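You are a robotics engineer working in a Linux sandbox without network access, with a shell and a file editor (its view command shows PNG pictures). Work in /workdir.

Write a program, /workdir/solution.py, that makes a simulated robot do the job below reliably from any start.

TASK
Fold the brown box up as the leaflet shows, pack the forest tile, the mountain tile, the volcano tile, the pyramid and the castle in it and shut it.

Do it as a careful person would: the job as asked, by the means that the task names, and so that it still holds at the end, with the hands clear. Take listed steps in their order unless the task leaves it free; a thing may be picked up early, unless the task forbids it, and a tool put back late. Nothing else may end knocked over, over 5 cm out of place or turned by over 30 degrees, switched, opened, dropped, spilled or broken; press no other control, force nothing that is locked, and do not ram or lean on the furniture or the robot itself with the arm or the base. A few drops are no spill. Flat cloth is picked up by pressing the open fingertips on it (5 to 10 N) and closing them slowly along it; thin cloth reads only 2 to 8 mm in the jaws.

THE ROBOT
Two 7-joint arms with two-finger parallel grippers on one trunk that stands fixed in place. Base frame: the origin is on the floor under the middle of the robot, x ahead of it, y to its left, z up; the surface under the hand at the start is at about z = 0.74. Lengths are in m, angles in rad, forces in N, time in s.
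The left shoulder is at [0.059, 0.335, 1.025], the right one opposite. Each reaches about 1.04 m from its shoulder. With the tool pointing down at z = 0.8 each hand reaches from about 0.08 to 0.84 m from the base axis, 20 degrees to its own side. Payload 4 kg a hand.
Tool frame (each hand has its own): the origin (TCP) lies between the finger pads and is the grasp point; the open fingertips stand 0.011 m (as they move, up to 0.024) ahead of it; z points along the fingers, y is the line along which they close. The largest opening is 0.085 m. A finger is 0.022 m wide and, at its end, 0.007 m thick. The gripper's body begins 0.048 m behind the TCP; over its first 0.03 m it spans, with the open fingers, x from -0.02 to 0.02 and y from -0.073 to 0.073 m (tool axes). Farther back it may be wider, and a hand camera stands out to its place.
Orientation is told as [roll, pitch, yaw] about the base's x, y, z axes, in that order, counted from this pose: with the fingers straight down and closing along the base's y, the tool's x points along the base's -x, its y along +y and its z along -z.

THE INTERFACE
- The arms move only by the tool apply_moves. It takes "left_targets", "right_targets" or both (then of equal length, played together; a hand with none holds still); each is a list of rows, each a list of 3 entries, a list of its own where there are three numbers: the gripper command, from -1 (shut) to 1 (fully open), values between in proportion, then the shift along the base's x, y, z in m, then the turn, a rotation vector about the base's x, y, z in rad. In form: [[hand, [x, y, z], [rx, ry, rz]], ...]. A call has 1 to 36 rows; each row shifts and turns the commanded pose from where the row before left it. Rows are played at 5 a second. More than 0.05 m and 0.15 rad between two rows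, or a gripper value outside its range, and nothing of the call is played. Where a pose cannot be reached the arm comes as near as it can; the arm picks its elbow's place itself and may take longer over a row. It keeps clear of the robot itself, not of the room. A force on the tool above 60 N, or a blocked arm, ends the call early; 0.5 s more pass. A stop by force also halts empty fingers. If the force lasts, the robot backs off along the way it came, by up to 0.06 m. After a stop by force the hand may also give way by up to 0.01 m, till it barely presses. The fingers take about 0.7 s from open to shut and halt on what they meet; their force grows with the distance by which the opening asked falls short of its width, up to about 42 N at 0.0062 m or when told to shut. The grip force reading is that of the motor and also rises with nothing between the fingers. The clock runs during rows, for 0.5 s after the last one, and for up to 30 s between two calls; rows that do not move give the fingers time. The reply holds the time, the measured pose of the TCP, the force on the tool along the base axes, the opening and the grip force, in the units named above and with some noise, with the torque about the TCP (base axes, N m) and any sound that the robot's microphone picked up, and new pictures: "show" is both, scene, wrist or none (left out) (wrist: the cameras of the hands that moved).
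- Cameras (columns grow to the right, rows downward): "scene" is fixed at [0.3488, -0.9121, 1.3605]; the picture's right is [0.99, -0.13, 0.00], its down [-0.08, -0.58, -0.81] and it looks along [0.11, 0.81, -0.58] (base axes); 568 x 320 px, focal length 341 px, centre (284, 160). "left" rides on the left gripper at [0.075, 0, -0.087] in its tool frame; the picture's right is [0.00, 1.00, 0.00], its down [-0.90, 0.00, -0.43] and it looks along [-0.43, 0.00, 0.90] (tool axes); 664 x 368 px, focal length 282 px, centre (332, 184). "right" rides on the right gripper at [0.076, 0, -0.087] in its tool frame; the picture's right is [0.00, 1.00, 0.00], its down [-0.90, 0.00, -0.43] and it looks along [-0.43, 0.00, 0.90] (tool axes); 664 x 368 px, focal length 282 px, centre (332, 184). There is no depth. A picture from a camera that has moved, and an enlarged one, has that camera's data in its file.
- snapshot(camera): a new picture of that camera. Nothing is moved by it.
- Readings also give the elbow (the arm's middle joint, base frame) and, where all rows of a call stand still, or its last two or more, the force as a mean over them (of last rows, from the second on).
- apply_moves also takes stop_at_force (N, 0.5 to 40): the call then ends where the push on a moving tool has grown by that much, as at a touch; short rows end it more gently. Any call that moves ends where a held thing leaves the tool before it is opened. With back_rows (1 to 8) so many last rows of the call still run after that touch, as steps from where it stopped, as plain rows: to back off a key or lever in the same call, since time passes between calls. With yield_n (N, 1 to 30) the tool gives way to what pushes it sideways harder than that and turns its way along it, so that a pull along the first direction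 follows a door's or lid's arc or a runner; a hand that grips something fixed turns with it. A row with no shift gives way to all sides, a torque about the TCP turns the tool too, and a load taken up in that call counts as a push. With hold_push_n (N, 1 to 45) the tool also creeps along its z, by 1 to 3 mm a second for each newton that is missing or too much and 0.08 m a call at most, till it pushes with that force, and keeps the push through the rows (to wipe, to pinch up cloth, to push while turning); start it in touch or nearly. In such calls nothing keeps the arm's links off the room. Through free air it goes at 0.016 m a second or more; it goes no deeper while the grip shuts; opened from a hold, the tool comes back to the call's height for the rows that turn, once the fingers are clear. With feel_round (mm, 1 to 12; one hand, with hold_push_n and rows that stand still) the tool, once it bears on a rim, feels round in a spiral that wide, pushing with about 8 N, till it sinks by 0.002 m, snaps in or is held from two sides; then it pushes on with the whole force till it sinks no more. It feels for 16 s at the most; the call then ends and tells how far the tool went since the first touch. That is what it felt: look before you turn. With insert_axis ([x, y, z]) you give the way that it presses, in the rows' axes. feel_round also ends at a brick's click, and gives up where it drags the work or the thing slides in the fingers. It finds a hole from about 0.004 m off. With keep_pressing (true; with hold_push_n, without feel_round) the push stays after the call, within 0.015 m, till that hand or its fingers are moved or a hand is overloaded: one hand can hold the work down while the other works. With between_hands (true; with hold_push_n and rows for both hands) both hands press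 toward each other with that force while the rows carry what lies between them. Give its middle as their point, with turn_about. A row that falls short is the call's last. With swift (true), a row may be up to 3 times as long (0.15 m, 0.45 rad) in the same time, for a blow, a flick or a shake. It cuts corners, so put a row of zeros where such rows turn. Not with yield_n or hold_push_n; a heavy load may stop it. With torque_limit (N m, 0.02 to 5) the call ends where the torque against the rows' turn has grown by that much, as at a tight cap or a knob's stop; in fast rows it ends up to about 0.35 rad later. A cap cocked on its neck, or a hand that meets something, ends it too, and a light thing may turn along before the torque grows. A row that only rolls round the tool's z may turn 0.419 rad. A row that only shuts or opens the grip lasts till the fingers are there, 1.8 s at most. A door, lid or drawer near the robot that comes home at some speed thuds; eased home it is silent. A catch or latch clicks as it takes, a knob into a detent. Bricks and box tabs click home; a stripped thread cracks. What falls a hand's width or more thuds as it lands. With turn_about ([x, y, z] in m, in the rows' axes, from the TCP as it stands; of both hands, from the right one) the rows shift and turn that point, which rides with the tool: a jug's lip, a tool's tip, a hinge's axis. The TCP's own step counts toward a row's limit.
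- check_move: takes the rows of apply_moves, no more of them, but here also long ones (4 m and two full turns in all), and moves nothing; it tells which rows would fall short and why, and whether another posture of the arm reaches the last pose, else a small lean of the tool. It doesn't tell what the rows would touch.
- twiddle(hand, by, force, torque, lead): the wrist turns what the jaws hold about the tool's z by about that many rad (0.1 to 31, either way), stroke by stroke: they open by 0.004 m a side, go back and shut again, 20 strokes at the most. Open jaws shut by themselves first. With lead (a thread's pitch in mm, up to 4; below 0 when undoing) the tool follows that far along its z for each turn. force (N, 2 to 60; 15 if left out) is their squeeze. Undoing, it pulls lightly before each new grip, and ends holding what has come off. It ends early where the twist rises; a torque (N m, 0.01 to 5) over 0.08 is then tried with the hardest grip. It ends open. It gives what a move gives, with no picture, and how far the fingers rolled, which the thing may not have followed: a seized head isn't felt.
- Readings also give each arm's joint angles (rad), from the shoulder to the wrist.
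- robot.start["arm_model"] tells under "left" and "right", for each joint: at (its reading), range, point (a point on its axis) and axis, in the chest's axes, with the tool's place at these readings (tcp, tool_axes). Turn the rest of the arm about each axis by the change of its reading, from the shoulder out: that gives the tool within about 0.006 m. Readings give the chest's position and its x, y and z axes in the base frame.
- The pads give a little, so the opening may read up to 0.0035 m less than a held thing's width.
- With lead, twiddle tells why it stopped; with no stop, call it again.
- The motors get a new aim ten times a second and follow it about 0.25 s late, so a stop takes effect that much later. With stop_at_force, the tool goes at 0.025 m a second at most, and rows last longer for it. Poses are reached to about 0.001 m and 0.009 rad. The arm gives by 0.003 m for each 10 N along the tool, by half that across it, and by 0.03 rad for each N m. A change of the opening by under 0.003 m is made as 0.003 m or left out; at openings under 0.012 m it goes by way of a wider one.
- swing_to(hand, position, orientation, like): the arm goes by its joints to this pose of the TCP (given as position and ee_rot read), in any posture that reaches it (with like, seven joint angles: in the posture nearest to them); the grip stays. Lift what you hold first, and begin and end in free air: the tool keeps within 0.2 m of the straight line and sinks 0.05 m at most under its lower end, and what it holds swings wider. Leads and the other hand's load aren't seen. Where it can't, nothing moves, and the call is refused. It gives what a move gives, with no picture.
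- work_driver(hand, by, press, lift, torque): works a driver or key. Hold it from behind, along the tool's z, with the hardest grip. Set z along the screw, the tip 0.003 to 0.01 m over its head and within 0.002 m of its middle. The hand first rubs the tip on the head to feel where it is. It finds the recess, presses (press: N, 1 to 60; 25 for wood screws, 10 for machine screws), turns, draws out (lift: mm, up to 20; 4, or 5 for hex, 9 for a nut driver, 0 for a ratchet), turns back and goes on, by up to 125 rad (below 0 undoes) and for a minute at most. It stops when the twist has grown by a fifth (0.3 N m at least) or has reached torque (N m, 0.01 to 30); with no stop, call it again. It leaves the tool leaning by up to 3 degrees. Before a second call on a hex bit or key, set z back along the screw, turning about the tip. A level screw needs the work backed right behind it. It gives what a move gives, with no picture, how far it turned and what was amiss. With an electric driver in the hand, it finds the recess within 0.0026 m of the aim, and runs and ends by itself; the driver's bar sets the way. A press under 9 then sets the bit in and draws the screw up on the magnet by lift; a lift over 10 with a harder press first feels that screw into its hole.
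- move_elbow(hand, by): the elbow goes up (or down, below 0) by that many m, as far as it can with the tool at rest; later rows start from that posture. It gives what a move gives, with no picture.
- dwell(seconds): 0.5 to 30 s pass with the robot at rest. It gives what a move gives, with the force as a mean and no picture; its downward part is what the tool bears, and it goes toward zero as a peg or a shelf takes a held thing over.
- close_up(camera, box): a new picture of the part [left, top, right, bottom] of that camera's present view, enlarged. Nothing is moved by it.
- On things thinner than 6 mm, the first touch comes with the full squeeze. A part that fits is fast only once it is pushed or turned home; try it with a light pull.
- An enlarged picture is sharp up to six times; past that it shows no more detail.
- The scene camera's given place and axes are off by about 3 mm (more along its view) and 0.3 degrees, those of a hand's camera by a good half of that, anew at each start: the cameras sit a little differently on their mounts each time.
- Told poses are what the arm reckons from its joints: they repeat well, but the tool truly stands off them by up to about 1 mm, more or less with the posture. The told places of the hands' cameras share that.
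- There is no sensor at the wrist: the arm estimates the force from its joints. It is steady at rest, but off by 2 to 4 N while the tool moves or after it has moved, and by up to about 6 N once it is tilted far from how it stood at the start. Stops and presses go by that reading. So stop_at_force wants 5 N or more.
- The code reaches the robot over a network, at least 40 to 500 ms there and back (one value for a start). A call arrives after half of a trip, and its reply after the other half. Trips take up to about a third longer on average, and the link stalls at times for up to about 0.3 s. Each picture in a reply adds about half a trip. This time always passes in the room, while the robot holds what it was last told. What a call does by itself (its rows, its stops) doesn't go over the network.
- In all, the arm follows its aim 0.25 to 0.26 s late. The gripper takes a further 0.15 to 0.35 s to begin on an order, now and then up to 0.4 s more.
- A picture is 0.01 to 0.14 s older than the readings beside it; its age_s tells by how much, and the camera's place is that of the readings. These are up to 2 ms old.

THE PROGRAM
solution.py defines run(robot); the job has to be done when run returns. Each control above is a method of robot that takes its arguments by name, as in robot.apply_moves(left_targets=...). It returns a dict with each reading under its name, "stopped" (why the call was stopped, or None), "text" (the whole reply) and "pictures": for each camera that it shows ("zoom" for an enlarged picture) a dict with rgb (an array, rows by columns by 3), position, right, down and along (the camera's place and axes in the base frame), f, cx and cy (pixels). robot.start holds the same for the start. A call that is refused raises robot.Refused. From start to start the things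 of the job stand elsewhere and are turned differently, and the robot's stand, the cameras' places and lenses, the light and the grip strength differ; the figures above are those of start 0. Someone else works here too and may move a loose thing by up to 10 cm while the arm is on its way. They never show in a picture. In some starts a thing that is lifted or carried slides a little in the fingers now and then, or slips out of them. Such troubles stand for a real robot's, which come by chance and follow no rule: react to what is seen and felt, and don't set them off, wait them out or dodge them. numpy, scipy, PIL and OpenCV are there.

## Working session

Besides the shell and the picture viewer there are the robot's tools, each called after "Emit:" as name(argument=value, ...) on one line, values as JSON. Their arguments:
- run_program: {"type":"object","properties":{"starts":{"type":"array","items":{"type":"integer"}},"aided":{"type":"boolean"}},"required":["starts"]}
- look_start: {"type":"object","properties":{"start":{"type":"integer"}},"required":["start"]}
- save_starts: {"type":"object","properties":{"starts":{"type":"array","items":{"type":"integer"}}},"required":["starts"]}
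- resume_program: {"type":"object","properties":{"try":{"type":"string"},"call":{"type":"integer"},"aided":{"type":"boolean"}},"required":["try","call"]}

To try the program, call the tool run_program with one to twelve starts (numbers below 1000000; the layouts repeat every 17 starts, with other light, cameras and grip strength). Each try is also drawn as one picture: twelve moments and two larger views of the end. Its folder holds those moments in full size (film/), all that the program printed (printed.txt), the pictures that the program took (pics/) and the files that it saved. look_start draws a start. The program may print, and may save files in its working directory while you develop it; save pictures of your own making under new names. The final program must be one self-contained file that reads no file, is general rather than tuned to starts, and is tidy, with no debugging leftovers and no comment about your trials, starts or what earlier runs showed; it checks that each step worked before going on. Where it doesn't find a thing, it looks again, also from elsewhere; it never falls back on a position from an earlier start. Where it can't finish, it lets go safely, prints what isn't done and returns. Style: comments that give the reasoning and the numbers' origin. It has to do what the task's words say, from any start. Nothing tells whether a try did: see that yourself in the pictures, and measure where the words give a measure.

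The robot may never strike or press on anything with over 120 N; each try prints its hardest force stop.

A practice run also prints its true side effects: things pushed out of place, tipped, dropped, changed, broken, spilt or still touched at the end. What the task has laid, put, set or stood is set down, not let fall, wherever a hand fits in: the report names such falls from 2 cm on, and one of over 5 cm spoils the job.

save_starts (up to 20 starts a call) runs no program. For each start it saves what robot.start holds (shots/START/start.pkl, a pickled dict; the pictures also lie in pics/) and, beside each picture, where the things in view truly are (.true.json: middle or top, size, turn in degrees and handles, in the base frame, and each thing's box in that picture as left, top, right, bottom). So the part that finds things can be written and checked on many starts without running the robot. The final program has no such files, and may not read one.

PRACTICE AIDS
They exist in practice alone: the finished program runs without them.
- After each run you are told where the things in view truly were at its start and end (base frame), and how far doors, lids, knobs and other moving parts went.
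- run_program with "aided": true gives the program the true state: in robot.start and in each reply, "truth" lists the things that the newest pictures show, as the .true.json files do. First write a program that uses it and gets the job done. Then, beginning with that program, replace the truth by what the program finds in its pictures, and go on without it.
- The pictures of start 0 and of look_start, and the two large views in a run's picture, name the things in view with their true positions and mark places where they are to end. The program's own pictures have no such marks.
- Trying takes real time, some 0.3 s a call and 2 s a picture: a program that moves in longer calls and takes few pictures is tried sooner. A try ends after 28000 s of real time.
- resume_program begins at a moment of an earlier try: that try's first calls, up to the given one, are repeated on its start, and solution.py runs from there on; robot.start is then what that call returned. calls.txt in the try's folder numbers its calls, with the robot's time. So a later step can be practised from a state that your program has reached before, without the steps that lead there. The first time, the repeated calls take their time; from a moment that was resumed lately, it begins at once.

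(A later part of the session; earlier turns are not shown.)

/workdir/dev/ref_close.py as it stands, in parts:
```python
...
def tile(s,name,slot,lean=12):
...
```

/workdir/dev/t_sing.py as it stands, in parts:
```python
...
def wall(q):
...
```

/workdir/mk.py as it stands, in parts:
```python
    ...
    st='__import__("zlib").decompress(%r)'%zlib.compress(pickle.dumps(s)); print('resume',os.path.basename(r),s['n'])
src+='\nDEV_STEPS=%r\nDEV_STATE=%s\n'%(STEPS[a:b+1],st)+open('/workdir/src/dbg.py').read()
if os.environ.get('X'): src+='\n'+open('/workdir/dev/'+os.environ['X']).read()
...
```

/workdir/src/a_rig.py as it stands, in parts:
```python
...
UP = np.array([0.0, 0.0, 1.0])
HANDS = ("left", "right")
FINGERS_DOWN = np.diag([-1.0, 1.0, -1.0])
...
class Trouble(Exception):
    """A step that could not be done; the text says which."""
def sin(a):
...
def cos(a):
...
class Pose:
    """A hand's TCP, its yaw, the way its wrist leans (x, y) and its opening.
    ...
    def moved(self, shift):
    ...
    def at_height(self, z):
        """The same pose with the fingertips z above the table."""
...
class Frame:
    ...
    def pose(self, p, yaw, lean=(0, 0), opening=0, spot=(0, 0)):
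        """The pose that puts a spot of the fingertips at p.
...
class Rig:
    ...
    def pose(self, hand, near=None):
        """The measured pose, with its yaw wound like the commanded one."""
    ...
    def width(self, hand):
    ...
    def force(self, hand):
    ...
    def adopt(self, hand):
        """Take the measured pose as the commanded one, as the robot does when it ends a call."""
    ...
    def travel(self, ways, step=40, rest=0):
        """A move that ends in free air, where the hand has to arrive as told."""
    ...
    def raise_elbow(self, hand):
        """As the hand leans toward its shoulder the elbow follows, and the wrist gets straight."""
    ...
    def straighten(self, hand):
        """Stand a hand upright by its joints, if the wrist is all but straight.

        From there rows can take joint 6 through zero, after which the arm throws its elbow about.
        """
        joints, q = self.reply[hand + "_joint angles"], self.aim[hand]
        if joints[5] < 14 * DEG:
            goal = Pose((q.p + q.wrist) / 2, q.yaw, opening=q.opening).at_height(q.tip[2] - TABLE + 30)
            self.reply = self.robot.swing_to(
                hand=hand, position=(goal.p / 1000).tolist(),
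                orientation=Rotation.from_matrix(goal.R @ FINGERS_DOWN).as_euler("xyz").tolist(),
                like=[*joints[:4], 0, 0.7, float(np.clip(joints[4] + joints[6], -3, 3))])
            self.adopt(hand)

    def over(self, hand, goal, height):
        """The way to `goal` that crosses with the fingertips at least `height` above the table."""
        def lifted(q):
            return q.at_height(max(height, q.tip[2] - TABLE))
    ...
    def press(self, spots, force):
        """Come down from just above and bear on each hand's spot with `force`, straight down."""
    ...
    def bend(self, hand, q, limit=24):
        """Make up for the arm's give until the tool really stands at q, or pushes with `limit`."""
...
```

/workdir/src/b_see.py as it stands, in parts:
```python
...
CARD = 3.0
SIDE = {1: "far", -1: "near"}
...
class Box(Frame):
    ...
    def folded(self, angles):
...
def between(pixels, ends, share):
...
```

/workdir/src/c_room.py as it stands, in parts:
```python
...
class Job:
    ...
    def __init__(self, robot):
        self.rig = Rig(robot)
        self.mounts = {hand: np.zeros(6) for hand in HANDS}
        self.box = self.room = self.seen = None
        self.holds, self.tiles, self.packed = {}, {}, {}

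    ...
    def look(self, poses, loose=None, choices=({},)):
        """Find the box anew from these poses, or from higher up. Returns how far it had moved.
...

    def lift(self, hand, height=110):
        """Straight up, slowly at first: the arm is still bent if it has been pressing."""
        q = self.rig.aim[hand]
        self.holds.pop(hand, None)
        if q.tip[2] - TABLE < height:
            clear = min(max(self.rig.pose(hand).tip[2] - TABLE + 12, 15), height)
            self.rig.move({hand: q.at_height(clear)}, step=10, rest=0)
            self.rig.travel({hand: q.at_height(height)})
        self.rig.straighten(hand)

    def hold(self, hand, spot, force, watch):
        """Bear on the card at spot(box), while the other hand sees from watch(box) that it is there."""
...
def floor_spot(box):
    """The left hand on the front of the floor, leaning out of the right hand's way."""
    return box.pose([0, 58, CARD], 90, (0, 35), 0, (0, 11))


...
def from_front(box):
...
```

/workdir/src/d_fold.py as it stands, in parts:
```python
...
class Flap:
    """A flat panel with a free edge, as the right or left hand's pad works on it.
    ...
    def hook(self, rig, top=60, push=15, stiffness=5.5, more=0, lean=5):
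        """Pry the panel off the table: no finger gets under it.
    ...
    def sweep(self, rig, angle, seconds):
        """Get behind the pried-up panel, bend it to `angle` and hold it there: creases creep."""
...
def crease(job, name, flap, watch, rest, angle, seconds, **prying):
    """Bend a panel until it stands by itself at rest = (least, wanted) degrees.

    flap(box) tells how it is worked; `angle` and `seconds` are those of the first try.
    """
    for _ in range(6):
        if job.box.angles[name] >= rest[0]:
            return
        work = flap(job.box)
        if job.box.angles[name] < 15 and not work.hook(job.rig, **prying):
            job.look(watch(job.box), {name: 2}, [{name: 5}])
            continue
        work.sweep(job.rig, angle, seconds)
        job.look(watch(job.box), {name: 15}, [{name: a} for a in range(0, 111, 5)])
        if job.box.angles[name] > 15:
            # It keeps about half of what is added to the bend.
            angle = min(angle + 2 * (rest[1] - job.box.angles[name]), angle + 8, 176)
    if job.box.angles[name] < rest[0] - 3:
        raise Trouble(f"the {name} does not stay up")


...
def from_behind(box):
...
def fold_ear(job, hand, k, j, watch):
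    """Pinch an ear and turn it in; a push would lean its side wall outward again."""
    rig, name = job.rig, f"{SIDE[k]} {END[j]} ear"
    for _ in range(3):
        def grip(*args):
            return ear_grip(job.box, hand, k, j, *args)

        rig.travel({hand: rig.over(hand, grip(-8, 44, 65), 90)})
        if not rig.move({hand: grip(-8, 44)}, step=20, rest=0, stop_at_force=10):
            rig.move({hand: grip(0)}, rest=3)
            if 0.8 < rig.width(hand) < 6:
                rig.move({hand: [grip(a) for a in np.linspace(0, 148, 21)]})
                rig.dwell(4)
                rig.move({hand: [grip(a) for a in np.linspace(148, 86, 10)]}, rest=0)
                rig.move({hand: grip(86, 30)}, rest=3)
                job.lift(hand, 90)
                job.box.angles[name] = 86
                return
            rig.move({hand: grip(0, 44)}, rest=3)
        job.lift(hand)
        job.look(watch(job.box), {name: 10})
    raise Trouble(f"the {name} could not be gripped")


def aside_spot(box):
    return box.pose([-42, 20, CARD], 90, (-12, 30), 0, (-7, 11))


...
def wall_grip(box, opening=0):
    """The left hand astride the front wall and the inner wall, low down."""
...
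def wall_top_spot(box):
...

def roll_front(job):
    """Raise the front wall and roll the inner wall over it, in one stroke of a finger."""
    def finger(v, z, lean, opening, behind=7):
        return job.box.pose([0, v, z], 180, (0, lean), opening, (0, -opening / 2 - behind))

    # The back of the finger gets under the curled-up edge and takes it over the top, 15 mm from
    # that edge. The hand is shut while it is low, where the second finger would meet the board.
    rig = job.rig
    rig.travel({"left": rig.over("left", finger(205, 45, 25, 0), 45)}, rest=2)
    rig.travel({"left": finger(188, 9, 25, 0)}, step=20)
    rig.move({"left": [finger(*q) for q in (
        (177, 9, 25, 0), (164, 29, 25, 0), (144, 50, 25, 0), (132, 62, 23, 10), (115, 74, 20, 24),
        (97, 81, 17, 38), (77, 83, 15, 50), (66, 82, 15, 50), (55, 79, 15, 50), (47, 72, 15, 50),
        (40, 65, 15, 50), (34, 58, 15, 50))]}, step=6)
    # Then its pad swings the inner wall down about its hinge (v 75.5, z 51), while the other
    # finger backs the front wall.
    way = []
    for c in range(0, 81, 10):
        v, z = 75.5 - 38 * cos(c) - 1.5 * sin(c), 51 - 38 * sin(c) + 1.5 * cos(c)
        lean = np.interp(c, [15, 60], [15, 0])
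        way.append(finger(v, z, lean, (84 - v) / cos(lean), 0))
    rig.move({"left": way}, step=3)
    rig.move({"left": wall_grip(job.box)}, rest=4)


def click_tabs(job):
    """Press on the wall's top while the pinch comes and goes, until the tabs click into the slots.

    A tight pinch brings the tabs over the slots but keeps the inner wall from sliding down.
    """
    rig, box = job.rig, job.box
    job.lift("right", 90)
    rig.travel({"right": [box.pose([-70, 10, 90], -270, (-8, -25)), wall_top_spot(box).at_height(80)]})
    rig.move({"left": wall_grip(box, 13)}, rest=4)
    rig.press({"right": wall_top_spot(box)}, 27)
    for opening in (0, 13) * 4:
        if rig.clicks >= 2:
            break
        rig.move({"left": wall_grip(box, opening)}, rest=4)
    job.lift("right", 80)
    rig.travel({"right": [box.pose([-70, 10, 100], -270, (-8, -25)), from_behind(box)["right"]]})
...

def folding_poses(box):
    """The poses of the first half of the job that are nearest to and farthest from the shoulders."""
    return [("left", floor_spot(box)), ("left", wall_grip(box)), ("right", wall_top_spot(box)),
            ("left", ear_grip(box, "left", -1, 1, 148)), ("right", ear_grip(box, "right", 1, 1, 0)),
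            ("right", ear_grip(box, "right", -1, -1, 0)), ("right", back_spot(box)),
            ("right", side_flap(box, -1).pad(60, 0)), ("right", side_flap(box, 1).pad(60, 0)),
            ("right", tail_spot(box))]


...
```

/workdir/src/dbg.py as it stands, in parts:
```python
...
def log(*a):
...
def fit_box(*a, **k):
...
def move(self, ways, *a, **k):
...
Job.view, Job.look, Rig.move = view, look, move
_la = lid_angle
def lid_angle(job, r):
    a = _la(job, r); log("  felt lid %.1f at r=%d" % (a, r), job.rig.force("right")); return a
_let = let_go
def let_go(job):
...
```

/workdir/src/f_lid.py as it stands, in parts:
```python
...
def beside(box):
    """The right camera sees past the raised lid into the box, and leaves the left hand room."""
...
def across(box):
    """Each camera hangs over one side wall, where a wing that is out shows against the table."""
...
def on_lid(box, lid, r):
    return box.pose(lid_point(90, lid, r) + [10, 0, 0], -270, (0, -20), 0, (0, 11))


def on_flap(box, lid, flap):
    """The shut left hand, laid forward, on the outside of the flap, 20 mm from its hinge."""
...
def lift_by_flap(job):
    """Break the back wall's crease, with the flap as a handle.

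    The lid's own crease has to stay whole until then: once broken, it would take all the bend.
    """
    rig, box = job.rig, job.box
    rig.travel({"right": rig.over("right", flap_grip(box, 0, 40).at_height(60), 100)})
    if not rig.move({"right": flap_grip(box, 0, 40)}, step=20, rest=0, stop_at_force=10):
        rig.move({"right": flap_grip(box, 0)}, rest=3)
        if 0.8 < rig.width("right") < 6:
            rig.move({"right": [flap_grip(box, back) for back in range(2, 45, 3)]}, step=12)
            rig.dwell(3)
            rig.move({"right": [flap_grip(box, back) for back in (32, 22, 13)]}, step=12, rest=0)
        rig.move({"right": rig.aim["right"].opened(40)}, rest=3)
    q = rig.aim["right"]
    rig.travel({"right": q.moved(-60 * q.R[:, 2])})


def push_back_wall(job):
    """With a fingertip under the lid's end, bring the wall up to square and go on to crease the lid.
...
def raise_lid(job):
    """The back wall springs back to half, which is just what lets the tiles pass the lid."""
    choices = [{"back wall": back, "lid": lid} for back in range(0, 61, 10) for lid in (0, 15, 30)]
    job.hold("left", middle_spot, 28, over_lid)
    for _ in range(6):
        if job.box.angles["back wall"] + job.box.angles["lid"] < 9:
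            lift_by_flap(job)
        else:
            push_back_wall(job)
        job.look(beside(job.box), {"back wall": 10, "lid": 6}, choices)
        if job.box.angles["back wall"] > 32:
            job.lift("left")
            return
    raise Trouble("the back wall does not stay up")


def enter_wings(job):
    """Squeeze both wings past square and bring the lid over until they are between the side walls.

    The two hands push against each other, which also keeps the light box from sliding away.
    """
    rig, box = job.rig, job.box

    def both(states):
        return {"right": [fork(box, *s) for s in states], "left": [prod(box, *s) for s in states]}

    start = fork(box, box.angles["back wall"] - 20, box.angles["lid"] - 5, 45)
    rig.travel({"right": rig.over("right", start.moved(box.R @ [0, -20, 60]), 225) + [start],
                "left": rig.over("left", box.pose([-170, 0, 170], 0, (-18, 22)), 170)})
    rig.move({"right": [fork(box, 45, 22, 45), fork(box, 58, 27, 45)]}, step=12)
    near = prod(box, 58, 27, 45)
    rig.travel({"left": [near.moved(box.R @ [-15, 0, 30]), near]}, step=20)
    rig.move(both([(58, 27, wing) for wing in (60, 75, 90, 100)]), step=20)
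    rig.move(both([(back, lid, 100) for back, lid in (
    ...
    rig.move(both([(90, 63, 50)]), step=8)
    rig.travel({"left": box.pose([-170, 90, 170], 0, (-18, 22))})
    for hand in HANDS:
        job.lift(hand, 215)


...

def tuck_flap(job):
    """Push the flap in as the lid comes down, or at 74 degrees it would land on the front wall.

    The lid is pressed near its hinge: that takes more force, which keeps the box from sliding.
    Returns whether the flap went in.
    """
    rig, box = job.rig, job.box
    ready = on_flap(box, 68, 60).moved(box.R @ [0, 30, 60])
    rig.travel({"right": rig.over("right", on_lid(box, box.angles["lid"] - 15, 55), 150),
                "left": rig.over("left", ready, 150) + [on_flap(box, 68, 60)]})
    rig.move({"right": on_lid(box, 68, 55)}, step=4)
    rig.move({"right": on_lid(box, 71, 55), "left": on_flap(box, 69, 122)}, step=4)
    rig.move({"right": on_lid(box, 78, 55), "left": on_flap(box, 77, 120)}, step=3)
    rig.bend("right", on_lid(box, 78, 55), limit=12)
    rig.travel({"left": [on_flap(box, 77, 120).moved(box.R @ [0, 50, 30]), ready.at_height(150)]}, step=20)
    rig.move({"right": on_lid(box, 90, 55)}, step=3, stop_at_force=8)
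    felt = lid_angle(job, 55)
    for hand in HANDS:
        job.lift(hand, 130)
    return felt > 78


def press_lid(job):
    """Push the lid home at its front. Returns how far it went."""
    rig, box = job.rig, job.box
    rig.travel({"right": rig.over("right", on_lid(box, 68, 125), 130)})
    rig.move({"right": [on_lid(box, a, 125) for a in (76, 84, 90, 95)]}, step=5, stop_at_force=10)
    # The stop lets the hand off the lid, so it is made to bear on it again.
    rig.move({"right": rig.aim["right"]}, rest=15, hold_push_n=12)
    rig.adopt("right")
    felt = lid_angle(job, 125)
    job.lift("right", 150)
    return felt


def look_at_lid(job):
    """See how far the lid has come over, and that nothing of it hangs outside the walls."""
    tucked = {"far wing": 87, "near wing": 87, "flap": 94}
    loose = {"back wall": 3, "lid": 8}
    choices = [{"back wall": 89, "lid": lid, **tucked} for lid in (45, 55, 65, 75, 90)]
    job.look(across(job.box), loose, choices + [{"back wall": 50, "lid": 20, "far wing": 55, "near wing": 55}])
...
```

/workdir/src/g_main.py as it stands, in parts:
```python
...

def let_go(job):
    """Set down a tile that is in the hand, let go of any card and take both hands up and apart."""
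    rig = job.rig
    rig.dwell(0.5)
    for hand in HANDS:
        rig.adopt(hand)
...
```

```bash
cd /workdir; python3 - <<'E'
def sub(f,a,b):
    s=open(f).read(); assert s.count(a)==1,(f,a,s.count(a)); open(f,'w').write(s.replace(a,b))
sub('src/d_fold.py','box.pose([-42, 20, CARD], 90, (-12, 30), 0, (-7, 11))','box.pose([-33, 5, CARD], 90, (-9, 13), 0, (-7, 11))')
sub('src/c_room.py','box.pose([0, 58, CARD], 90, (0, 35), 0, (0, 11))','box.pose([15, 58, CARD], 90, (0, 35), 0, (0, 11))')
f='src/f_lid.py'
sub(f,'-270, (0, -20), 0, (0, 11))','-270, (0, -20), 0, (0, -11))')
s=open(f).read(); i=s.index('def tuck_flap(job):')
s=s[:i]+'''def tuck_flap(job):
    """Push the flap in as the lid comes down, or at 74 degrees it would land on the front wall.

    The lid is pressed near its hinge: that takes more force, which keeps the box from sliding.
    Returns whether the lid got past that angle.
    """
    rig, box, r = job.rig, job.box, 45
    ready = on_flap(box, 68, 60).moved(box.R @ [0, 30, 60])
    rig.travel({"right": rig.over("right", on_lid(box, 25, r), 170),
                "left": rig.over("left", ready, 170) + [on_flap(box, 68, 60)]})
    rig.move({"right": [on_lid(box, 50, r), on_lid(box, 69, r)]}, step=4)
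    rig.move({"right": on_lid(box, 73, r), "left": on_flap(box, 69, 122)}, step=4)
    rig.move({"right": on_lid(box, 79, r), "left": on_flap(box, 77, 120)}, step=3)
    rig.bend("right", on_lid(box, 79, r), limit=14)
    rig.travel({"left": [on_flap(box, 77, 120).moved(box.R @ [0, 50, 30]), ready.at_height(150)]}, step=20)
    felt = bear_on_lid(job, r, 14)
    for hand in HANDS:
        job.lift(hand, 130)
    return felt > 79


def press_lid(job):
    """Push the lid home at its front. Returns how far it went."""
    job.rig.travel({"right": job.rig.over("right", on_lid(job.box, 72, 115), 130)})
    felt = bear_on_lid(job, 115, 12)
    job.lift("right", 150)
    return felt


def look_at_lid(job, suspects):
    """See how far the lid has come over, and that none of these panels hangs outside the walls."""
    loose = {"back wall": 3, "lid": 8}
    choices = [{"back wall": 89, "lid": lid, "far wing": 87, "near wing": 87} for lid in (55, 65, 75, 91)]
    choices.append({"back wall": 50, "lid": 20, "far wing": 55, "near wing": 55})
    job.look(across(job.box), loose, choices)
    if job.box.angles["back wall"] < 75:
        raise Trouble("the lid springs back")
    views, found = job.seen
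    for name in suspects:
        # The board is as brown as the card, so only a clearly better outline counts.
        other, found_other = fit_box(views, job.box.folded({name: 55}), {**loose, name: 10})
        if other.angles[name] < 62 and found_other > found + 0.1:
            raise Trouble(f"the {name} did not go in")


def shut_lid(job):
    """With its flap inside, the lid goes to 92 degrees, or to 88 if the flap meets a tile."""
    if job.box.angles["back wall"] < 75:
        job.look(beside(job.box), {"back wall": 4, "lid": 4})
        enter_wings(job)
    felt = 0
    for _ in range(5):
        look_at_lid(job, ["far wing", "near wing"] + ["flap"] * bool(78 < felt < 90))
        if felt > 86 and job.box.angles["lid"] > 80:
            return
        if job.box.angles["lid"] > 80 or tuck_flap(job):
            felt = press_lid(job)
    raise Trouble("the lid does not stay shut")
'''
a=s.index('def lid_angle'); b=s.index('def tuck_flap')
s=s[:a]+'''def bear_on_lid(job, r, force):
    """Press the lid down from where the right hand is. Returns its angle, from the hand's height."""
    rig, angles = job.rig, np.arange(40, 100)
    rig.move({"right": rig.aim["right"]}, rest=25, hold_push_n=force)
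    felt = np.interp(-rig.pose("right").p[2], [-on_lid(job.box, a, r).p[2] for a in angles], angles)
    rig.move({"right": rig.aim["right"].moved(30 * UP)}, step=10)
    rig.adopt("right")
    return felt


'''+s[b:]
open(f,'w').write(s)
f='src/dbg.py'
sub(f,'''_la = lid_angle
def lid_angle(job, r):
    a = _la(job, r); log("  felt lid %.1f at r=%d" % (a, r), job.rig.force("right")); return a
''','''_la = bear_on_lid
def bear_on_lid(job, r, f):
    a = _la(job, r, f); log("  felt lid %.1f at r=%d" % (a, r)); return a
''')
E
./mk.py find_blank shut_lid
```

```text
ok
```

Emit:
run_program(starts=[119,104,106,107], aided=true)

```text
start 119: the program ran to its end; ended at 910 s after 374 calls; force stops 0; side effects: none; picture: runs/072_start119/film.png
truly, at the start (base frame, m): brown box middle [0.485, -0.185, 0.741], turned -180.0 degrees; forest tile middle [0.307, 0.087, 0.756], turned -167.0 degrees; brown box inside top [0.485, -0.186, 0.743], turned -180.0 degrees; mountain tile middle [0.39, 0.106, 0.756], turned -167.0 degrees; volcano tile middle [0.473, 0.124, 0.756], turned -167.0 degrees; pyramid middle [0.329, 0.174, 0.756], turned -167.0 degrees; castle middle [0.417, 0.194, 0.756], turned -167.0 degrees; flannel middle [0.576, 0.351, 0.756], its own corners [[0.692, 0.4, 0.741], [0.628, 0.317, 0.741], [0.497, 0.282, 0.741], [0.502, 0.431, 0.741]], 33% lying open; brown box left side middle [0.606, -0.184, 0.741], turned to 0.0 degrees (shut 90.0, open 0.0); brown box back wall middle [0.485, -0.291, 0.741], turned to -0.0 degrees (shut 90.0, open 0.0); brown box front wall middle [0.485, -0.078, 0.741], turned to -0.0 degrees (shut 90.0, open 0.0); brown box left back ear middle [0.606, -0.29, 0.741], turned to 0.0 degrees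 (shut 90.0, open 0.0); brown box wall top middle [0.485, -0.05, 0.741], turned to -0.0 degrees (shut 90.0, open 0.0); brown box right side middle [0.364, -0.185, 0.741], turned to 0.0 degrees (shut 90.0, open 0.0); box leaflet middle [0.749, -0.215, 0.873], turned -84.0 degrees; brown box left front ear middle [0.606, -0.077, 0.741], turned to -0.0 degrees (shut 90.0, open 0.0)
truly, at the end (base frame, m): brown box middle [0.464, -0.175, 0.741], turned -171.0 degrees; brown box inside top [0.464, -0.176, 0.743], turned -171.0 degrees; brown box wall top middle [0.452, -0.097, 0.791], turned to 82.4 degrees (shut 90.0, open 0.0); brown box lid middle [0.465, -0.179, 0.787], turned to 92.1 degrees (shut 90.0, open 0.0); brown box inner wall middle [0.453, -0.101, 0.767], turned to 96.7 degrees (shut 90.0, open 0.0); brown box front wall middle [0.452, -0.094, 0.766], turned to 89.5 degrees (shut 90.0, open 0.0); brown box back wall middle [0.476, -0.255, 0.766], turned to 90.5 degrees (shut 90.0, open 0.0); brown box lid flap middle [0.454, -0.107, 0.764], turned to 97.4 degrees (shut 90.0, open 0.0); brown box right lid wing middle [0.373, -0.191, 0.768], turned to 87.8 degrees (shut 90.0, open 0.0); brown box right side middle [0.368, -0.189, 0.766], turned to 89.5 degrees (shut 90.0, open 0.0); brown box left lid wing middle [0.556, -0.163, 0.768], turned to 87.8 degrees (shut 90.0, open 0.0); brown box left side middle [0.56, -0.16, 0.766], turned to 89.5 degrees (shut 90.0, open 0.0); brown box left front ear middle [0.519, -0.087, 0.766], turned to 89.6 degrees (shut 90.0, open 0.0); brown box right back ear middle [0.407, -0.262, 0.766], turned to 90.0 degrees (shut 90.0, open 0.0); box leaflet middle [0.749, -0.215, 0.873], turned -84.0 degrees; tile board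 middle [0.381, 0.145, 0.743], turned -77.0 degrees
truly, parts that move: brown box left side turns from 90 (shut) to 0 (open) degrees: 0 at the start, 0 to 146.6 on the way, 89.5 at the end; brown box back wall turns from 90 (shut) to 0 (open) degrees: -0 at the start, -0.4 to 90.5 on the way, 90.5 at the end; brown box front wall turns from 90 (shut) to 0 (open) degrees: -0 at the start, -0.2 to 90.6 on the way, 89.5 at the end; brown box left back ear turns from 90 (shut) to 0 (open) degrees: 0 at the start, -27.9 to 147.5 on the way, 90 at the end; brown box wall top turns from 90 (shut) to 0 (open) degrees: -0 at the start, -0.1 to 83 on the way, 82.4 at the end; brown box right side turns from 90 (shut) to 0 (open) degrees: 0 at the start, 0 to 146.7 on the way, 89.5 at the end; brown box left front ear turns from 90 (shut) to 0 (open) degrees: -0 at the start, -27.9 to 147.8 on the way, 89.6 at the end; brown box right back ear turns from 90 (shut) to 0 (open) degrees: 0 at the start, -27.9 to 148.9 on the way, 90 at the end
done t=908 fw 90 wt 82 iw 97 bw 90 lid 92 flap 97 fs 90 ffe 90 fbe 90 fW 88 ns 89 nfe 90 nbe 90 nW 88

start 104: the program ran to its end; ended at 404 s after 186 calls; force stops 0; side effects: none; picture: runs/072_start104/film.png
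truly, at the start (base frame, m): brown box middle [0.391, -0.251, 0.741], turned -180.0 degrees; forest tile middle [0.584, 0.117, 0.756], turned -2.0 degrees; brown box inside top [0.391, -0.253, 0.743], turned -180.0 degrees; mountain tile middle [0.5, 0.12, 0.756], turned -2.0 degrees; volcano tile middle [0.415, 0.124, 0.756], turned -2.0 degrees; pyramid middle [0.541, 0.039, 0.756], turned -2.0 degrees; castle middle [0.451, 0.042, 0.756], turned -2.0 degrees; tile board middle [0.498, 0.08, 0.743], turned 88.0 degrees; brown box left side middle [0.512, -0.251, 0.741], turned to 0.0 degrees (shut 90.0, open 0.0); brown box left back ear middle [0.513, -0.357, 0.741], turned to 0.0 degrees (shut 90.0, open 0.0); brown box back wall middle [0.392, -0.358, 0.741], turned to -0.0 degrees (shut 90.0, open 0.0); flannel middle [0.626, 0.301, 0.756], its own corners [[0.742, 0.35, 0.741], [0.678, 0.267, 0.741], [0.548, 0.232, 0.741], [0.552, 0.381, 0.741]], 33% lying open; brown box left front ear middle [0.512, -0.143, 0.741], turned to -0.0 degrees (shut 90.0, open 0.0); brown box front wall middle [0.391, -0.145, 0.741], turned to -0.0 degrees (shut 90.0, open 0.0); brown box left lid wing middle [0.503, -0.461, 0.741], turned to 0.0 degrees (shut 90.0, open 0.0); brown box wall top middle [0.391, -0.117, 0.741], turned to -0.0 degrees (shut 90.0, open 0.0)
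truly, at the end (base frame, m): brown box middle [0.461, -0.214, 0.742], turned 178.0 degrees; forest tile middle [0.584, 0.117, 0.756], turned -2.0 degrees; brown box inside top [0.461, -0.216, 0.743], turned 178.0 degrees; mountain tile middle [0.5, 0.12, 0.756], turned -2.0 degrees; volcano tile middle [0.415, 0.124, 0.756], turned -2.0 degrees; pyramid middle [0.541, 0.039, 0.756], turned -2.0 degrees; castle middle [0.451, 0.042, 0.756], turned -2.0 degrees; brown box wall top middle [0.464, -0.136, 0.791], turned to 80.8 degrees (shut 90.0, open 0.0); brown box inner wall middle [0.464, -0.14, 0.768], turned to 98.3 degrees (shut 90.0, open 0.0); brown box front wall middle [0.464, -0.133, 0.766], turned to 89.5 degrees (shut 90.0, open 0.0); brown box left front ear middle [0.532, -0.138, 0.767], turned to 89.6 degrees (shut 90.0, open 0.0); brown box left side middle [0.558, -0.218, 0.766], turned to 88.8 degrees (shut 90.0, open 0.0); brown box lid middle [0.454, -0.422, 0.741], turned to 0.1 degrees (shut 90.0, open 0.0); brown box right side middle [0.364, -0.211, 0.766], turned to 88.8 degrees (shut 90.0, open 0.0); brown box lid flap middle [0.45, -0.518, 0.742], turned to 0.0 degrees (shut 90.0, open 0.0); brown box left back ear middle [0.528, -0.297, 0.767], turned to 85.1 degrees (shut 90.0, open 0.0)
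truly, parts that move: brown box left side turns from 90 (shut) to 0 (open) degrees: 0 at the start, 0 to 146.1 on the way, 88.8 at the end; brown box left back ear turns from 90 (shut) to 0 (open) degrees: 0 at the start, -27.8 to 147.1 on the way, 85.1 at the end; brown box back wall turns from 90 (shut) to 0 (open) degrees: -0 at the start, -0.6 to 0.3 on the way, -0.2 at the end; brown box left front ear turns from 90 (shut) to 0 (open) degrees: -0 at the start, -27.8 to 147.6 on the way, 89.6 at the end; brown box front wall turns from 90 (shut) to 0 (open) degrees: -0 at the start, -0.2 to 90.6 on the way, 89.5 at the end; brown box left lid wing turns from 90 (shut) to 0 (open) degrees: 0 at the start, 0 to 0.1 on the way, 0.1 at the end; brown box wall top turns from 90 (shut) to 0 (open) degrees: -0 at the start, -0.2 to 80.8 on the way, 80.8 at the end; brown box inner wall turns from 90 (shut) to 0 (open) degrees: 0 at the start, 0 to 128 on the way, 98.3 at the end
  MISHAP #157 refused it found no way there; nothing moved @run/attempt/fold_front/click_tabs/lift/straighten
  MISHAP #170 the box is not to be seen @attempt/fold_front/hold/look/look
  MISHAP #181 the box is not to be seen @attempt/fold_front/hold/look/look
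FAILED in fold_front #185 Trouble('the box is not to be seen')

start 106: the program ran to its end; ended at 771 s after 378 calls; force stops 0; side effects: none; picture: runs/072_start106/film.png
truly, at the start (base frame, m): brown box middle [0.57, -0.207, 0.741], turned -157.0 degrees; forest tile middle [0.476, 0.101, 0.756], turned -178.0 degrees; brown box inside top [0.571, -0.209, 0.743], turned -157.0 degrees; mountain tile middle [0.561, 0.104, 0.756], turned -178.0 degrees; volcano tile middle [0.646, 0.107, 0.756], turned -178.0 degrees; pyramid middle [0.513, 0.183, 0.756], turned -178.0 degrees; castle middle [0.603, 0.186, 0.756], turned -178.0 degrees; brown box right side middle [0.459, -0.255, 0.741], turned to 0.0 degrees (shut 90.0, open 0.0); tile board middle [0.56, 0.144, 0.743], turned -88.0 degrees; brown box right front ear middle [0.417, -0.156, 0.741], turned to -0.0 degrees (shut 90.0, open 0.0); brown box front wall middle [0.529, -0.11, 0.741], turned to -0.0 degrees (shut 90.0, open 0.0); brown box wall top middle [0.518, -0.084, 0.741], turned to -0.0 degrees (shut 90.0, open 0.0); brown box right back ear middle [0.501, -0.352, 0.741], turned to 0.0 degrees (shut 90.0, open 0.0); brown box back wall middle [0.612, -0.305, 0.741], turned to -0.0 degrees (shut 90.0, open 0.0); brown box inner wall middle [0.507, -0.059, 0.741], turned to 0.0 degrees (shut 90.0, open 0.0); brown box left side middle [0.682, -0.16, 0.741], turned to 0.0 degrees (shut 90.0, open 0.0)
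truly, at the end (base frame, m): brown box middle [0.573, -0.086, 0.741], turned -177.0 degrees; brown box inside top [0.573, -0.087, 0.743], turned -177.0 degrees; brown box wall top middle [0.569, -0.007, 0.791], turned to 81.7 degrees (shut 90.0, open 0.0); brown box lid middle [0.574, -0.09, 0.787], turned to 92.0 degrees (shut 90.0, open 0.0); brown box inner wall middle [0.57, -0.011, 0.767], turned to 97.3 degrees (shut 90.0, open 0.0); brown box front wall middle [0.569, -0.004, 0.766], turned to 89.5 degrees (shut 90.0, open 0.0); brown box back wall middle [0.578, -0.167, 0.766], turned to 90.5 degrees (shut 90.0, open 0.0); brown box lid flap middle [0.57, -0.017, 0.764], turned to 94.6 degrees (shut 90.0, open 0.0); brown box right lid wing middle [0.481, -0.093, 0.768], turned to 87.8 degrees (shut 90.0, open 0.0); brown box right side middle [0.477, -0.091, 0.766], turned to 89.5 degrees (shut 90.0, open 0.0); brown box left lid wing middle [0.666, -0.083, 0.768], turned to 87.8 degrees (shut 90.0, open 0.0); brown box left side middle [0.67, -0.081, 0.766], turned to 89.5 degrees (shut 90.0, open 0.0); brown box left front ear middle [0.637, -0.004, 0.766], turned to 89.6 degrees (shut 90.0, open 0.0); tile board middle [0.56, 0.144, 0.743], turned -88.0 degrees; box leaflet middle [0.948, -0.196, 0.873], turned -87.0 degrees
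truly, parts that move: brown box right side turns from 90 (shut) to 0 (open) degrees: 0 at the start, 0 to 146.5 on the way, 89.5 at the end; brown box right front ear turns from 90 (shut) to 0 (open) degrees: -0 at the start, -27.9 to 148.4 on the way, 89.6 at the end; brown box front wall turns from 90 (shut) to 0 (open) degrees: -0 at the start, -0.2 to 90.6 on the way, 89.5 at the end; brown box wall top turns from 90 (shut) to 0 (open) degrees: -0 at the start, -0.1 to 82.2 on the way, 81.7 at the end; brown box right back ear turns from 90 (shut) to 0 (open) degrees: 0 at the start, -27.9 to 147.8 on the way, 90 at the end; brown box back wall turns from 90 (shut) to 0 (open) degrees: -0 at the start, -0.7 to 90.5 on the way, 90.5 at the end; brown box inner wall turns from 90 (shut) to 0 (open) degrees: 0 at the start, 0 to 128 on the way, 97.3 at the end; brown box left side turns from 90 (shut) to 0 (open) degrees: 0 at the start, 0 to 145.8 on the way, 89.5 at the end
done t=770 fw 90 wt 82 iw 97 bw 90 lid 92 flap 95 fs 90 ffe 90 fbe 90 fW 88 ns 89 nfe 90 nbe 90 nW 88

start 107: the program ran to its end; ended at 802 s after 371 calls; force stops 0; side effects: none; picture: runs/072_start107/film.png
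truly, at the start (base frame, m): brown box middle [0.58, -0.142, 0.741], turned -172.0 degrees; forest tile middle [0.545, 0.09, 0.756], turned 179.0 degrees; brown box inside top [0.58, -0.144, 0.743], turned -172.0 degrees; mountain tile middle [0.63, 0.089, 0.756], turned 179.0 degrees; volcano tile middle [0.715, 0.088, 0.756], turned 179.0 degrees; pyramid middle [0.586, 0.169, 0.756], turned 179.0 degrees; castle middle [0.676, 0.168, 0.756], turned 179.0 degrees; tile board middle [0.63, 0.129, 0.743], turned -91.0 degrees; brown box right back ear middle [0.474, -0.263, 0.741], turned to 0.0 degrees (shut 90.0, open 0.0); brown box right side middle [0.46, -0.158, 0.741], turned to 0.0 degrees (shut 90.0, open 0.0); brown box back wall middle [0.594, -0.247, 0.741], turned to -0.0 degrees (shut 90.0, open 0.0); brown box right lid wing middle [0.498, -0.365, 0.741], turned to 0.0 degrees (shut 90.0, open 0.0); brown box inner wall middle [0.558, 0.018, 0.741], turned to -0.0 degrees (shut 90.0, open 0.0); brown box lid middle [0.607, -0.348, 0.741], turned to 0.0 degrees (shut 90.0, open 0.0); brown box wall top middle [0.562, -0.009, 0.741], turned to -0.0 degrees (shut 90.0, open 0.0); brown box right front ear middle [0.446, -0.052, 0.741], turned to -0.0 degrees (shut 90.0, open 0.0)
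truly, at the end (base frame, m): brown box middle [0.565, -0.089, 0.741], turned -177.0 degrees; brown box inside top [0.565, -0.091, 0.743], turned -177.0 degrees; brown box wall top middle [0.561, -0.011, 0.791], turned to 82.5 degrees (shut 90.0, open 0.0); brown box lid middle [0.565, -0.094, 0.787], turned to 92.0 degrees (shut 90.0, open 0.0); brown box inner wall middle [0.561, -0.014, 0.767], turned to 96.6 degrees (shut 90.0, open 0.0); brown box front wall middle [0.561, -0.007, 0.766], turned to 89.5 degrees (shut 90.0, open 0.0); brown box lid flap middle [0.562, -0.02, 0.764], turned to 94.1 degrees (shut 90.0, open 0.0); brown box back wall middle [0.57, -0.17, 0.766], turned to 90.5 degrees (shut 90.0, open 0.0); brown box right lid wing middle [0.473, -0.096, 0.768], turned to 87.8 degrees (shut 90.0, open 0.0); brown box right side middle [0.469, -0.094, 0.766], turned to 89.5 degrees (shut 90.0, open 0.0); brown box left lid wing middle [0.658, -0.086, 0.768], turned to 87.8 degrees (shut 90.0, open 0.0); brown box left side middle [0.662, -0.084, 0.766], turned to 89.5 degrees (shut 90.0, open 0.0); brown box left front ear middle [0.628, -0.007, 0.766], turned to 89.6 degrees (shut 90.0, open 0.0); brown box right back ear middle [0.5, -0.171, 0.766], turned to 90.0 degrees (shut 90.0, open 0.0); tile board middle [0.631, 0.129, 0.743], turned -91.0 degrees; box leaflet middle [0.958, -0.113, 0.873], turned -79.0 degrees
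truly, parts that move: brown box right back ear turns from 90 (shut) to 0 (open) degrees: 0 at the start, -27.9 to 147.5 on the way, 90 at the end; brown box right side turns from 90 (shut) to 0 (open) degrees: 0 at the start, 0 to 146.6 on the way, 89.5 at the end; brown box back wall turns from 90 (shut) to 0 (open) degrees: -0 at the start, -0.5 to 90.5 on the way, 90.5 at the end; brown box right lid wing turns from 90 (shut) to 0 (open) degrees: 0 at the start, 0 to 98.1 on the way, 87.8 at the end; brown box inner wall turns from 90 (shut) to 0 (open) degrees: -0 at the start, -0 to 130.8 on the way, 96.6 at the end; brown box lid turns from 90 (shut) to 0 (open) degrees: 0 at the start, -0.3 to 92 on the way, 92 at the end; brown box wall top turns from 90 (shut) to 0 (open) degrees: -0 at the start, -0.2 to 83 on the way, 82.5 at the end; brown box right front ear turns from 90 (shut) to 0 (open) degrees: -0 at the start, -27.9 to 147.9 on the way, 89.6 at the end
done t=802 fw 90 wt 82 iw 97 bw 90 lid 92 flap 94 fs 90 ffe 90 fbe 90 fW 88 ns 89 nfe 90 nbe 90 nW 88
```

```bash
cd /workdir; A=1 ./L 072_start104 "== fold_front" | cut -c1-170 | head -50; for r in 119 106 107; do echo $r; ./L 072_start$r | grep "WRIST\|swing\|elbow\|felt\|GAP -\|GAP [0-5] \|stopped\|MISH" | cut -c1-120; done
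```

```text
== fold_front #135 t=297
     #137 l F[-0.6 11.6  9.3] e[2.3 8.2 2. ] w58.1
     #138 l F[-0.6 13.4  4.9] e[ 2.4 11.1 -0.6] w58.3
     #139 l F[ 0.8 14.9  4.9] e[ 2.8 12.2 -0.9] w58.3
     #140 l F[ 1.6 11.4 15.9] e[4.7 8.8 7.4] w59.3
     #145 l F[ 1.2 -3.6  4.8] e[-1.4 -4.   2.7] w18.7
     #146 l F[ 2.2 -3.9  1.3] e[-1.2 -2.8 -0.8] w10.3
     #149 WRIST r [-27.9   1.9 -76. ]
     #150 WRIST r [-27.8   2.  -75.8]
     #151 WRIST r [-27.4  -2.1 -75.2]
     #152 WRIST r [-26.1  -7.5 -74.6]
     #152 r F[-1.8 -3.  23.5] e[ 3.6 -0.3  7.9] w0.0
     #153 WRIST r [-25.9  -8.1 -74.6]
     #153 r F[-0.9 -3.8 27.6] e[ 4.1 -0.5  9.6] w0.0
     #154 WRIST r [-26.   -8.1 -74.6]
     #155 WRIST r [-26.   -8.2 -74.6]
   #155 heard: click, click
     #156 WRIST r [-27.6  -3.5 -75. ]
     #157 WRIST r [-28.5   1.3 -75.5]
  MISHAP #157 refused it found no way there; nothing moved @run/attempt/fold_front/click_tabs/lift/straighten
     #158 WRIST r [-28.4   1.3 -75.4]
     #159 WRIST r [-28.9   4.7 -75.9]
      fit 0.37
      fit 0.37
      fit 0.00
      fit 0.42
      fit 0.42
      fit 0.00
      fit 0.47
      fit 0.47
      fit 0.31
  look #170 [ 467.  -216.3   -0.2] err [ 6.  -2.3  1.8] fw 0/90 wt 0/81 iw 0/98 fs 87/89 ns 88/89
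  MISHAP #170 the box is not to be seen @attempt/fold_front/hold/look/look
      fit 0.37
      fit 0.36
      fit 0.06
      fit 0.43
      fit 0.42
      fit 0.15
      fit 0.46
      fit 0.48
      fit 0.27
  look #181 [ 467.  -216.3   -0.2] err [ 6.  -2.3  1.8] fw 0/90 wt 0/81 iw 0/98 fs 87/89 ns 88/89
  MISHAP #181 the box is not to be seen @attempt/fold_front/hold/look/look
Traceback (most recent call last):
<run_path>.Trouble: the box is not to be seen

FAILED in fold_front #185 Trouble('the box is not to be seen')
119
   #29 move_elbow left [ 21.5  43.5 -17.3 100.9 -47.8  21.3  95.9] 
     #96 GAP -3 (row 4/21) end 57
     #138 WRIST r [-53.    1.3 -55.8]
     #139 WRIST r [-52.8   1.3 -55.7]
     #140 WRIST r [-52.2  -4.3 -55.1]
     #141 WRIST r [-48.9 -11.6 -56.1]
     #142 WRIST r [-48.2 -12.6 -56.4]
     #143 WRIST r [-48.2 -12.6 -56.4]
     #144 WRIST r [-48.2 -12.8 -56.4]
     #145 WRIST r [-51.6  -6.5 -55.5]
     #146 WRIST r [-53.3   0.6 -55.3]
   #147 swing_to right [   7.4   19.7  -28.1  123.    14.2   40.4 -130.3] 
   #346 stopped in row 3 (right hand): the held thing left the tool; the commanded pose is now the measured one
  felt lid 93.1 at r=45
  felt lid 92.7 at r=115
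106
     #102 GAP 2 (row 0/4) end 19
     #108 GAP -0 (row 4/21) end 26
     #353 WRIST r [ -4.6 117.6 -89.7]
     #354 WRIST r [ -4.7 118.6 -89.7]
     #355 WRIST r [ -4.7 117.1 -89.5]
     #356 WRIST r [ -4.8 118.6 -89.6]
  felt lid 94.5 at r=45
  felt lid 93.4 at r=115
107
     #97 GAP -1 (row 4/21) end 31
   #341 stopped in row 4 (right hand): the held thing left the tool; the commanded pose is now the measured one
     #347 WRIST r [ -4.6 117.4 -89.8]
     #348 WRIST r [ -4.7 118.5 -89.9]
     #349 WRIST r [ -4.6 118.5 -89.9]
  felt lid 93.6 at r=45
  felt lid 93.1 at r=115
```

```bash
cd /workdir; python3 - <<'E'
def sub(f,a,b):
    s=open(f).read(); assert s.count(a)==1,(f,a,s.count(a)); open(f,'w').write(s.replace(a,b))
f='src/a_rig.py'
sub(f,'''            self.reply = self.robot.swing_to(
                hand=hand, position=(goal.p / 1000).tolist(),
                orientation=Rotation.from_matrix(goal.R @ FINGERS_DOWN).as_euler("xyz").tolist(),
                like=[*joints[:4], 0, 0.7, float(np.clip(joints[4] + joints[6], -3, 3))])
            self.adopt(hand)
''','''            try:
                self.reply = self.robot.swing_to(
                    hand=hand, position=(goal.p / 1000).tolist(),
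                    orientation=Rotation.from_matrix(goal.R @ FINGERS_DOWN).as_euler("xyz").tolist(),
                    like=[*joints[:4], 0, 0.7, float(np.clip(joints[4] + joints[6], -3, 3))])
            except self.robot.Refused:
                return      # the other arm is in the way, and rows will have to do
            self.adopt(hand)
''')
f='src/c_room.py'
sub(f,"self.box = self.room = self.seen = None","self.box = self.room = self.seen = self.unsure = None")
sub(f,'''    def lift(self, hand, height=110):
''','''    def expect(self, watch, loose, choices):
        """Note, before bending anything, how to see what came of it: a mishap may come between."""
        self.unsure = watch, loose, choices

    def check(self):
        if self.unsure:
            watch, loose, choices = self.unsure
            self.look(watch(self.box), loose, choices)
            self.unsure = None

    def lift(self, hand, height=110):
''')
f='src/d_fold.py'
sub(f,'box.pose([-33, 5, CARD], 90, (-9, 13), 0, (-7, 11))','box.pose([-32, 20, CARD], 90, (-12, 30), 0, (-7, 11))')
sub(f,'''        work.sweep(job.rig, angle, seconds)
        job.look(watch(job.box), {name: 15}, [{name: a} for a in range(0, 111, 5)])
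''','''        job.expect(watch, {name: 15}, [{name: a} for a in range(0, 111, 5)])
        work.sweep(job.rig, angle, seconds)
        job.check()
''')
sub(f,'''            if 0.8 < rig.width(hand) < 6:
                rig.move({hand: [grip(a) for a in np.linspace(0, 148, 21)]})
''','''            if 0.8 < rig.width(hand) < 6:
                job.expect(watch, {name: 10}, [{name: a} for a in range(0, 71, 10)])
                rig.move({hand: [grip(a) for a in np.linspace(0, 148, 21)]})
''')
sub(f,'''                job.box.angles[name] = 86
''','''                job.box.angles[name], job.unsure = 86, None
''')
sub(f,'''        rig.travel({hand: rig.over(hand, grip(-8, 44, 65), 90)})
        if not rig.move({hand: grip(-8, 44)}, step=20, rest=0, stop_at_force=10):
            rig.move({hand: grip(0)}, rest=3)
''','''        now = job.box.angles[name]
        rig.travel({hand: rig.over(hand, grip(now, 44, 65), 90)})
        if not rig.move({hand: grip(now, 44)}, step=20, rest=0, stop_at_force=10):
            rig.move({hand: grip(max(now, 0))}, rest=3)
''')
sub(f,"np.linspace(0, 148, 21)","np.linspace(max(now, 0), 148, 21)")
sub(f,"rig.move({hand: grip(0, 44)}, rest=3)","rig.move({hand: grip(now, 44)}, rest=3)")
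s=open(f).read(); a=s.index('def roll_front(job):'); b=s.index('def folding_poses')
s=s[:a]+'''def roll_front(job):
    """Raise the front wall and roll the inner wall over it, in one stroke of a finger."""
    def finger(v, z, lean, opening, behind=7):
        return job.box.pose([0, v, z], 180, (0, lean), opening, (0, -opening / 2 - behind))

    # The back of the finger gets under the curled-up edge and takes it over the top, 15 mm from
    # that edge. The hand is shut while it is low, where the second finger would meet the board.
    stroke = [(205, 45, 25, 0), (188, 9, 25, 0), (177, 9, 25, 0), (164, 29, 25, 0), (144, 50, 25, 0),
              (132, 62, 23, 10), (115, 74, 20, 24), (97, 81, 17, 38), (77, 83, 15, 50),
              (66, 82, 15, 50), (55, 79, 15, 50), (47, 72, 15, 50), (40, 65, 15, 50), (34, 58, 15, 50)]
    if job.box.angles["front wall"] > 30:
        # Rolled before and sprung open, it stands lower.
        stroke = [(160, 100, 25, 0), (150, 50, 25, 0), (105, 53, 20, 24), (75, 58, 15, 50),
                  (50, 58, 15, 50), (34, 56, 15, 50)]
    rig, stroke = job.rig, [finger(*q) for q in stroke]
    rig.travel({"left": rig.over("left", stroke[0], 45)}, rest=2)
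    rig.travel({"left": stroke[1]}, step=20)
    rig.move({"left": stroke[2:]}, step=6)
    # Then its pad swings the inner wall down about its hinge (v 75.5, z 51), while the other
    # finger backs the front wall.
    way = []
    for c in range(0, 81, 10):
        v, z = 75.5 - 38 * cos(c) - 1.5 * sin(c), 51 - 38 * sin(c) + 1.5 * cos(c)
        lean = np.interp(c, [15, 60], [15, 0])
        way.append(finger(v, z, lean, (84 - v) / cos(lean), 0))
    rig.move({"left": way}, step=3)
    rig.move({"left": wall_grip(job.box)}, rest=4)


def click_tabs(job):
    """Press on the wall's top while the pinch comes and goes, until the tabs click into the slots.

    A tight pinch brings the tabs over the slots but keeps the inner wall from sliding down.
    """
    rig, box = job.rig, job.box
    near = box.pose([-70, 10, 95], -270, (-8, -25))
    job.lift("right", 90)
    rig.travel({"right": [near, wall_top_spot(box).at_height(80)]})
    rig.raise_elbow("right")
    rig.move({"left": wall_grip(box, 13)}, rest=4)
    rig.press({"right": wall_top_spot(box)}, 27)
    for opening in (0, 13) * 4:
        if rig.clicks >= 2:
            break
        rig.move({"left": wall_grip(box, opening)}, rest=4)
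    rig.move({"right": wall_top_spot(box).at_height(70)}, step=10, rest=0)
    rig.travel({"right": [near, near.moved(box.R @ [35, -60, 40])]})
    job.lift("right")


def fold_front(job):
    rig, names = job.rig, ("front wall", "wall top", "inner wall")
    # Latched; sprung open at one or the other of the top's creases; pried up only; flat.
    states = [dict(zip(names, angles))
              for angles in ((89, 83, 97), (50, 25, 65), (50, 50, 40), (0, 0, 25), (0, 0, 0))]
    for _ in range(5):
        if job.box.angles["front wall"] > 80:
            job.box = job.box.folded(states[0])
            return
        job.hold("right", back_spot, 35, from_front)
        job.expect(lambda box: {**from_front(box), **from_behind(box)}, dict.fromkeys(names, 6), states)
        rig.clicks = 0
        # Prying about the wall's top curls the far end up; the whole plate would slip off.
        plate = Flap(job.box, "left", (0, 135), (0, 1), 50.3, 180, 55)
        if job.box.angles["inner wall"] > 12 or plate.hook(rig, 66, push=17, stiffness=6, more=11, lean=-20):
            roll_front(job)
            if 2 * CARD < rig.width("left") < 5 * CARD:
                click_tabs(job)
            rig.move({"left": wall_grip(job.box, 85)}, rest=4)
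        for hand in HANDS:
            job.lift(hand)
        job.check()
    raise Trouble("the front wall does not latch")


'''+s[b:]
open(f,'w').write(s)
f='src/f_lid.py'
sub(f,'''    job.hold("left", middle_spot, 28, over_lid)
    for _ in range(6):
        if job.box.angles["back wall"] + job.box.angles["lid"] < 9:
            lift_by_flap(job)
        else:
            push_back_wall(job)
        job.look(beside(job.box), {"back wall": 10, "lid": 6}, choices)
        if job.box.angles["back wall"] > 32:
            job.lift("left")
            return
''','''    for _ in range(7):
        if job.box.angles["back wall"] > 32:
            job.lift("left")
            return
        job.hold("left", middle_spot, 28, over_lid)
        job.expect(beside, {"back wall": 10, "lid": 6}, choices)
        if job.box.angles["back wall"] + job.box.angles["lid"] < 9:
            lift_by_flap(job)
        else:
            push_back_wall(job)
        job.check()
''')
sub(f,'''    rig.travel({"left": box.pose([-170, 90, 170], 0, (-18, 22))})
    for hand in HANDS:
        job.lift(hand, 215)
''','''    q = rig.aim["right"]
    rig.travel({"left": box.pose([-170, 90, 170], 0, (-18, 22)),
                "right": [q.moved(30 * UP), Pose(q.p + 110 * UP, q.yaw, opening=q.opening)]})
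    job.lift("left")
''')
s=open(f).read(); a=s.index('def look_at_lid')
s=s[:a]+'''def hangs_out(job, name):
    """Whether the last pictures show this panel of the lid outside the walls."""
    views, found = job.seen
    other, found_other = fit_box(views, job.box.folded({name: 55}), {"back wall": 3, "lid": 8, name: 10})
    # The board is as brown as the card, so only a clearly better outline counts.
    return other.angles[name] < 62 and found_other > found + 0.1


def shut_lid(job):
    """With its flap inside, the lid goes to 92 degrees, or to 88 if the flap meets a tile."""
    wings = [f"{side} wing" for side in SIDE.values()]
    choices = [{"back wall": back, "lid": lid, **dict.fromkeys(wings, wing)} for back, lid, wing in (
        (45, 15, 52), (89, 55, 87), (89, 65, 87), (89, 75, 87), (89, 91, 87))]
    for _ in range(6):
        felt, is_open = 0, job.box.angles["back wall"] < 75
        if is_open:
            job.look(beside(job.box), {"back wall": 4, "lid": 4})
        job.expect(across, {"back wall": 3, "lid": 8}, choices)
        if is_open:
            enter_wings(job)
        elif job.box.angles["lid"] > 80 or tuck_flap(job):
            felt = press_lid(job)
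        job.check()
        for name in wings + ["flap"] * bool(78 < felt < 90):
            if job.box.angles["back wall"] >= 75 and hangs_out(job, name):
                raise Trouble(f"the {name} did not go in")
        if felt > 86 and job.box.angles["lid"] > 80:
            return
    raise Trouble("the lid does not stay shut")
'''
open(f,'w').write(s)
f='src/g_main.py'
sub(f,'''            let_go(job)
        except mishaps as error:
            return f"{reason}; then, on letting go, {error}"
''','''            let_go(job)
            job.check()
        except mishaps as error:
            return f"{reason}; after that, {error}"
''')
E
cat > dev/x3.py <<'E'
# first try: let go of the rolled wall without latching it
_ct = click_tabs; CT = []
def click_tabs(job):
    if CT: _ct(job)
    CT.append(1)
E
X=x3.py ./mk.py fold_front fold_front 072_start104
```

```text
resume 072_start104 135
ok
```

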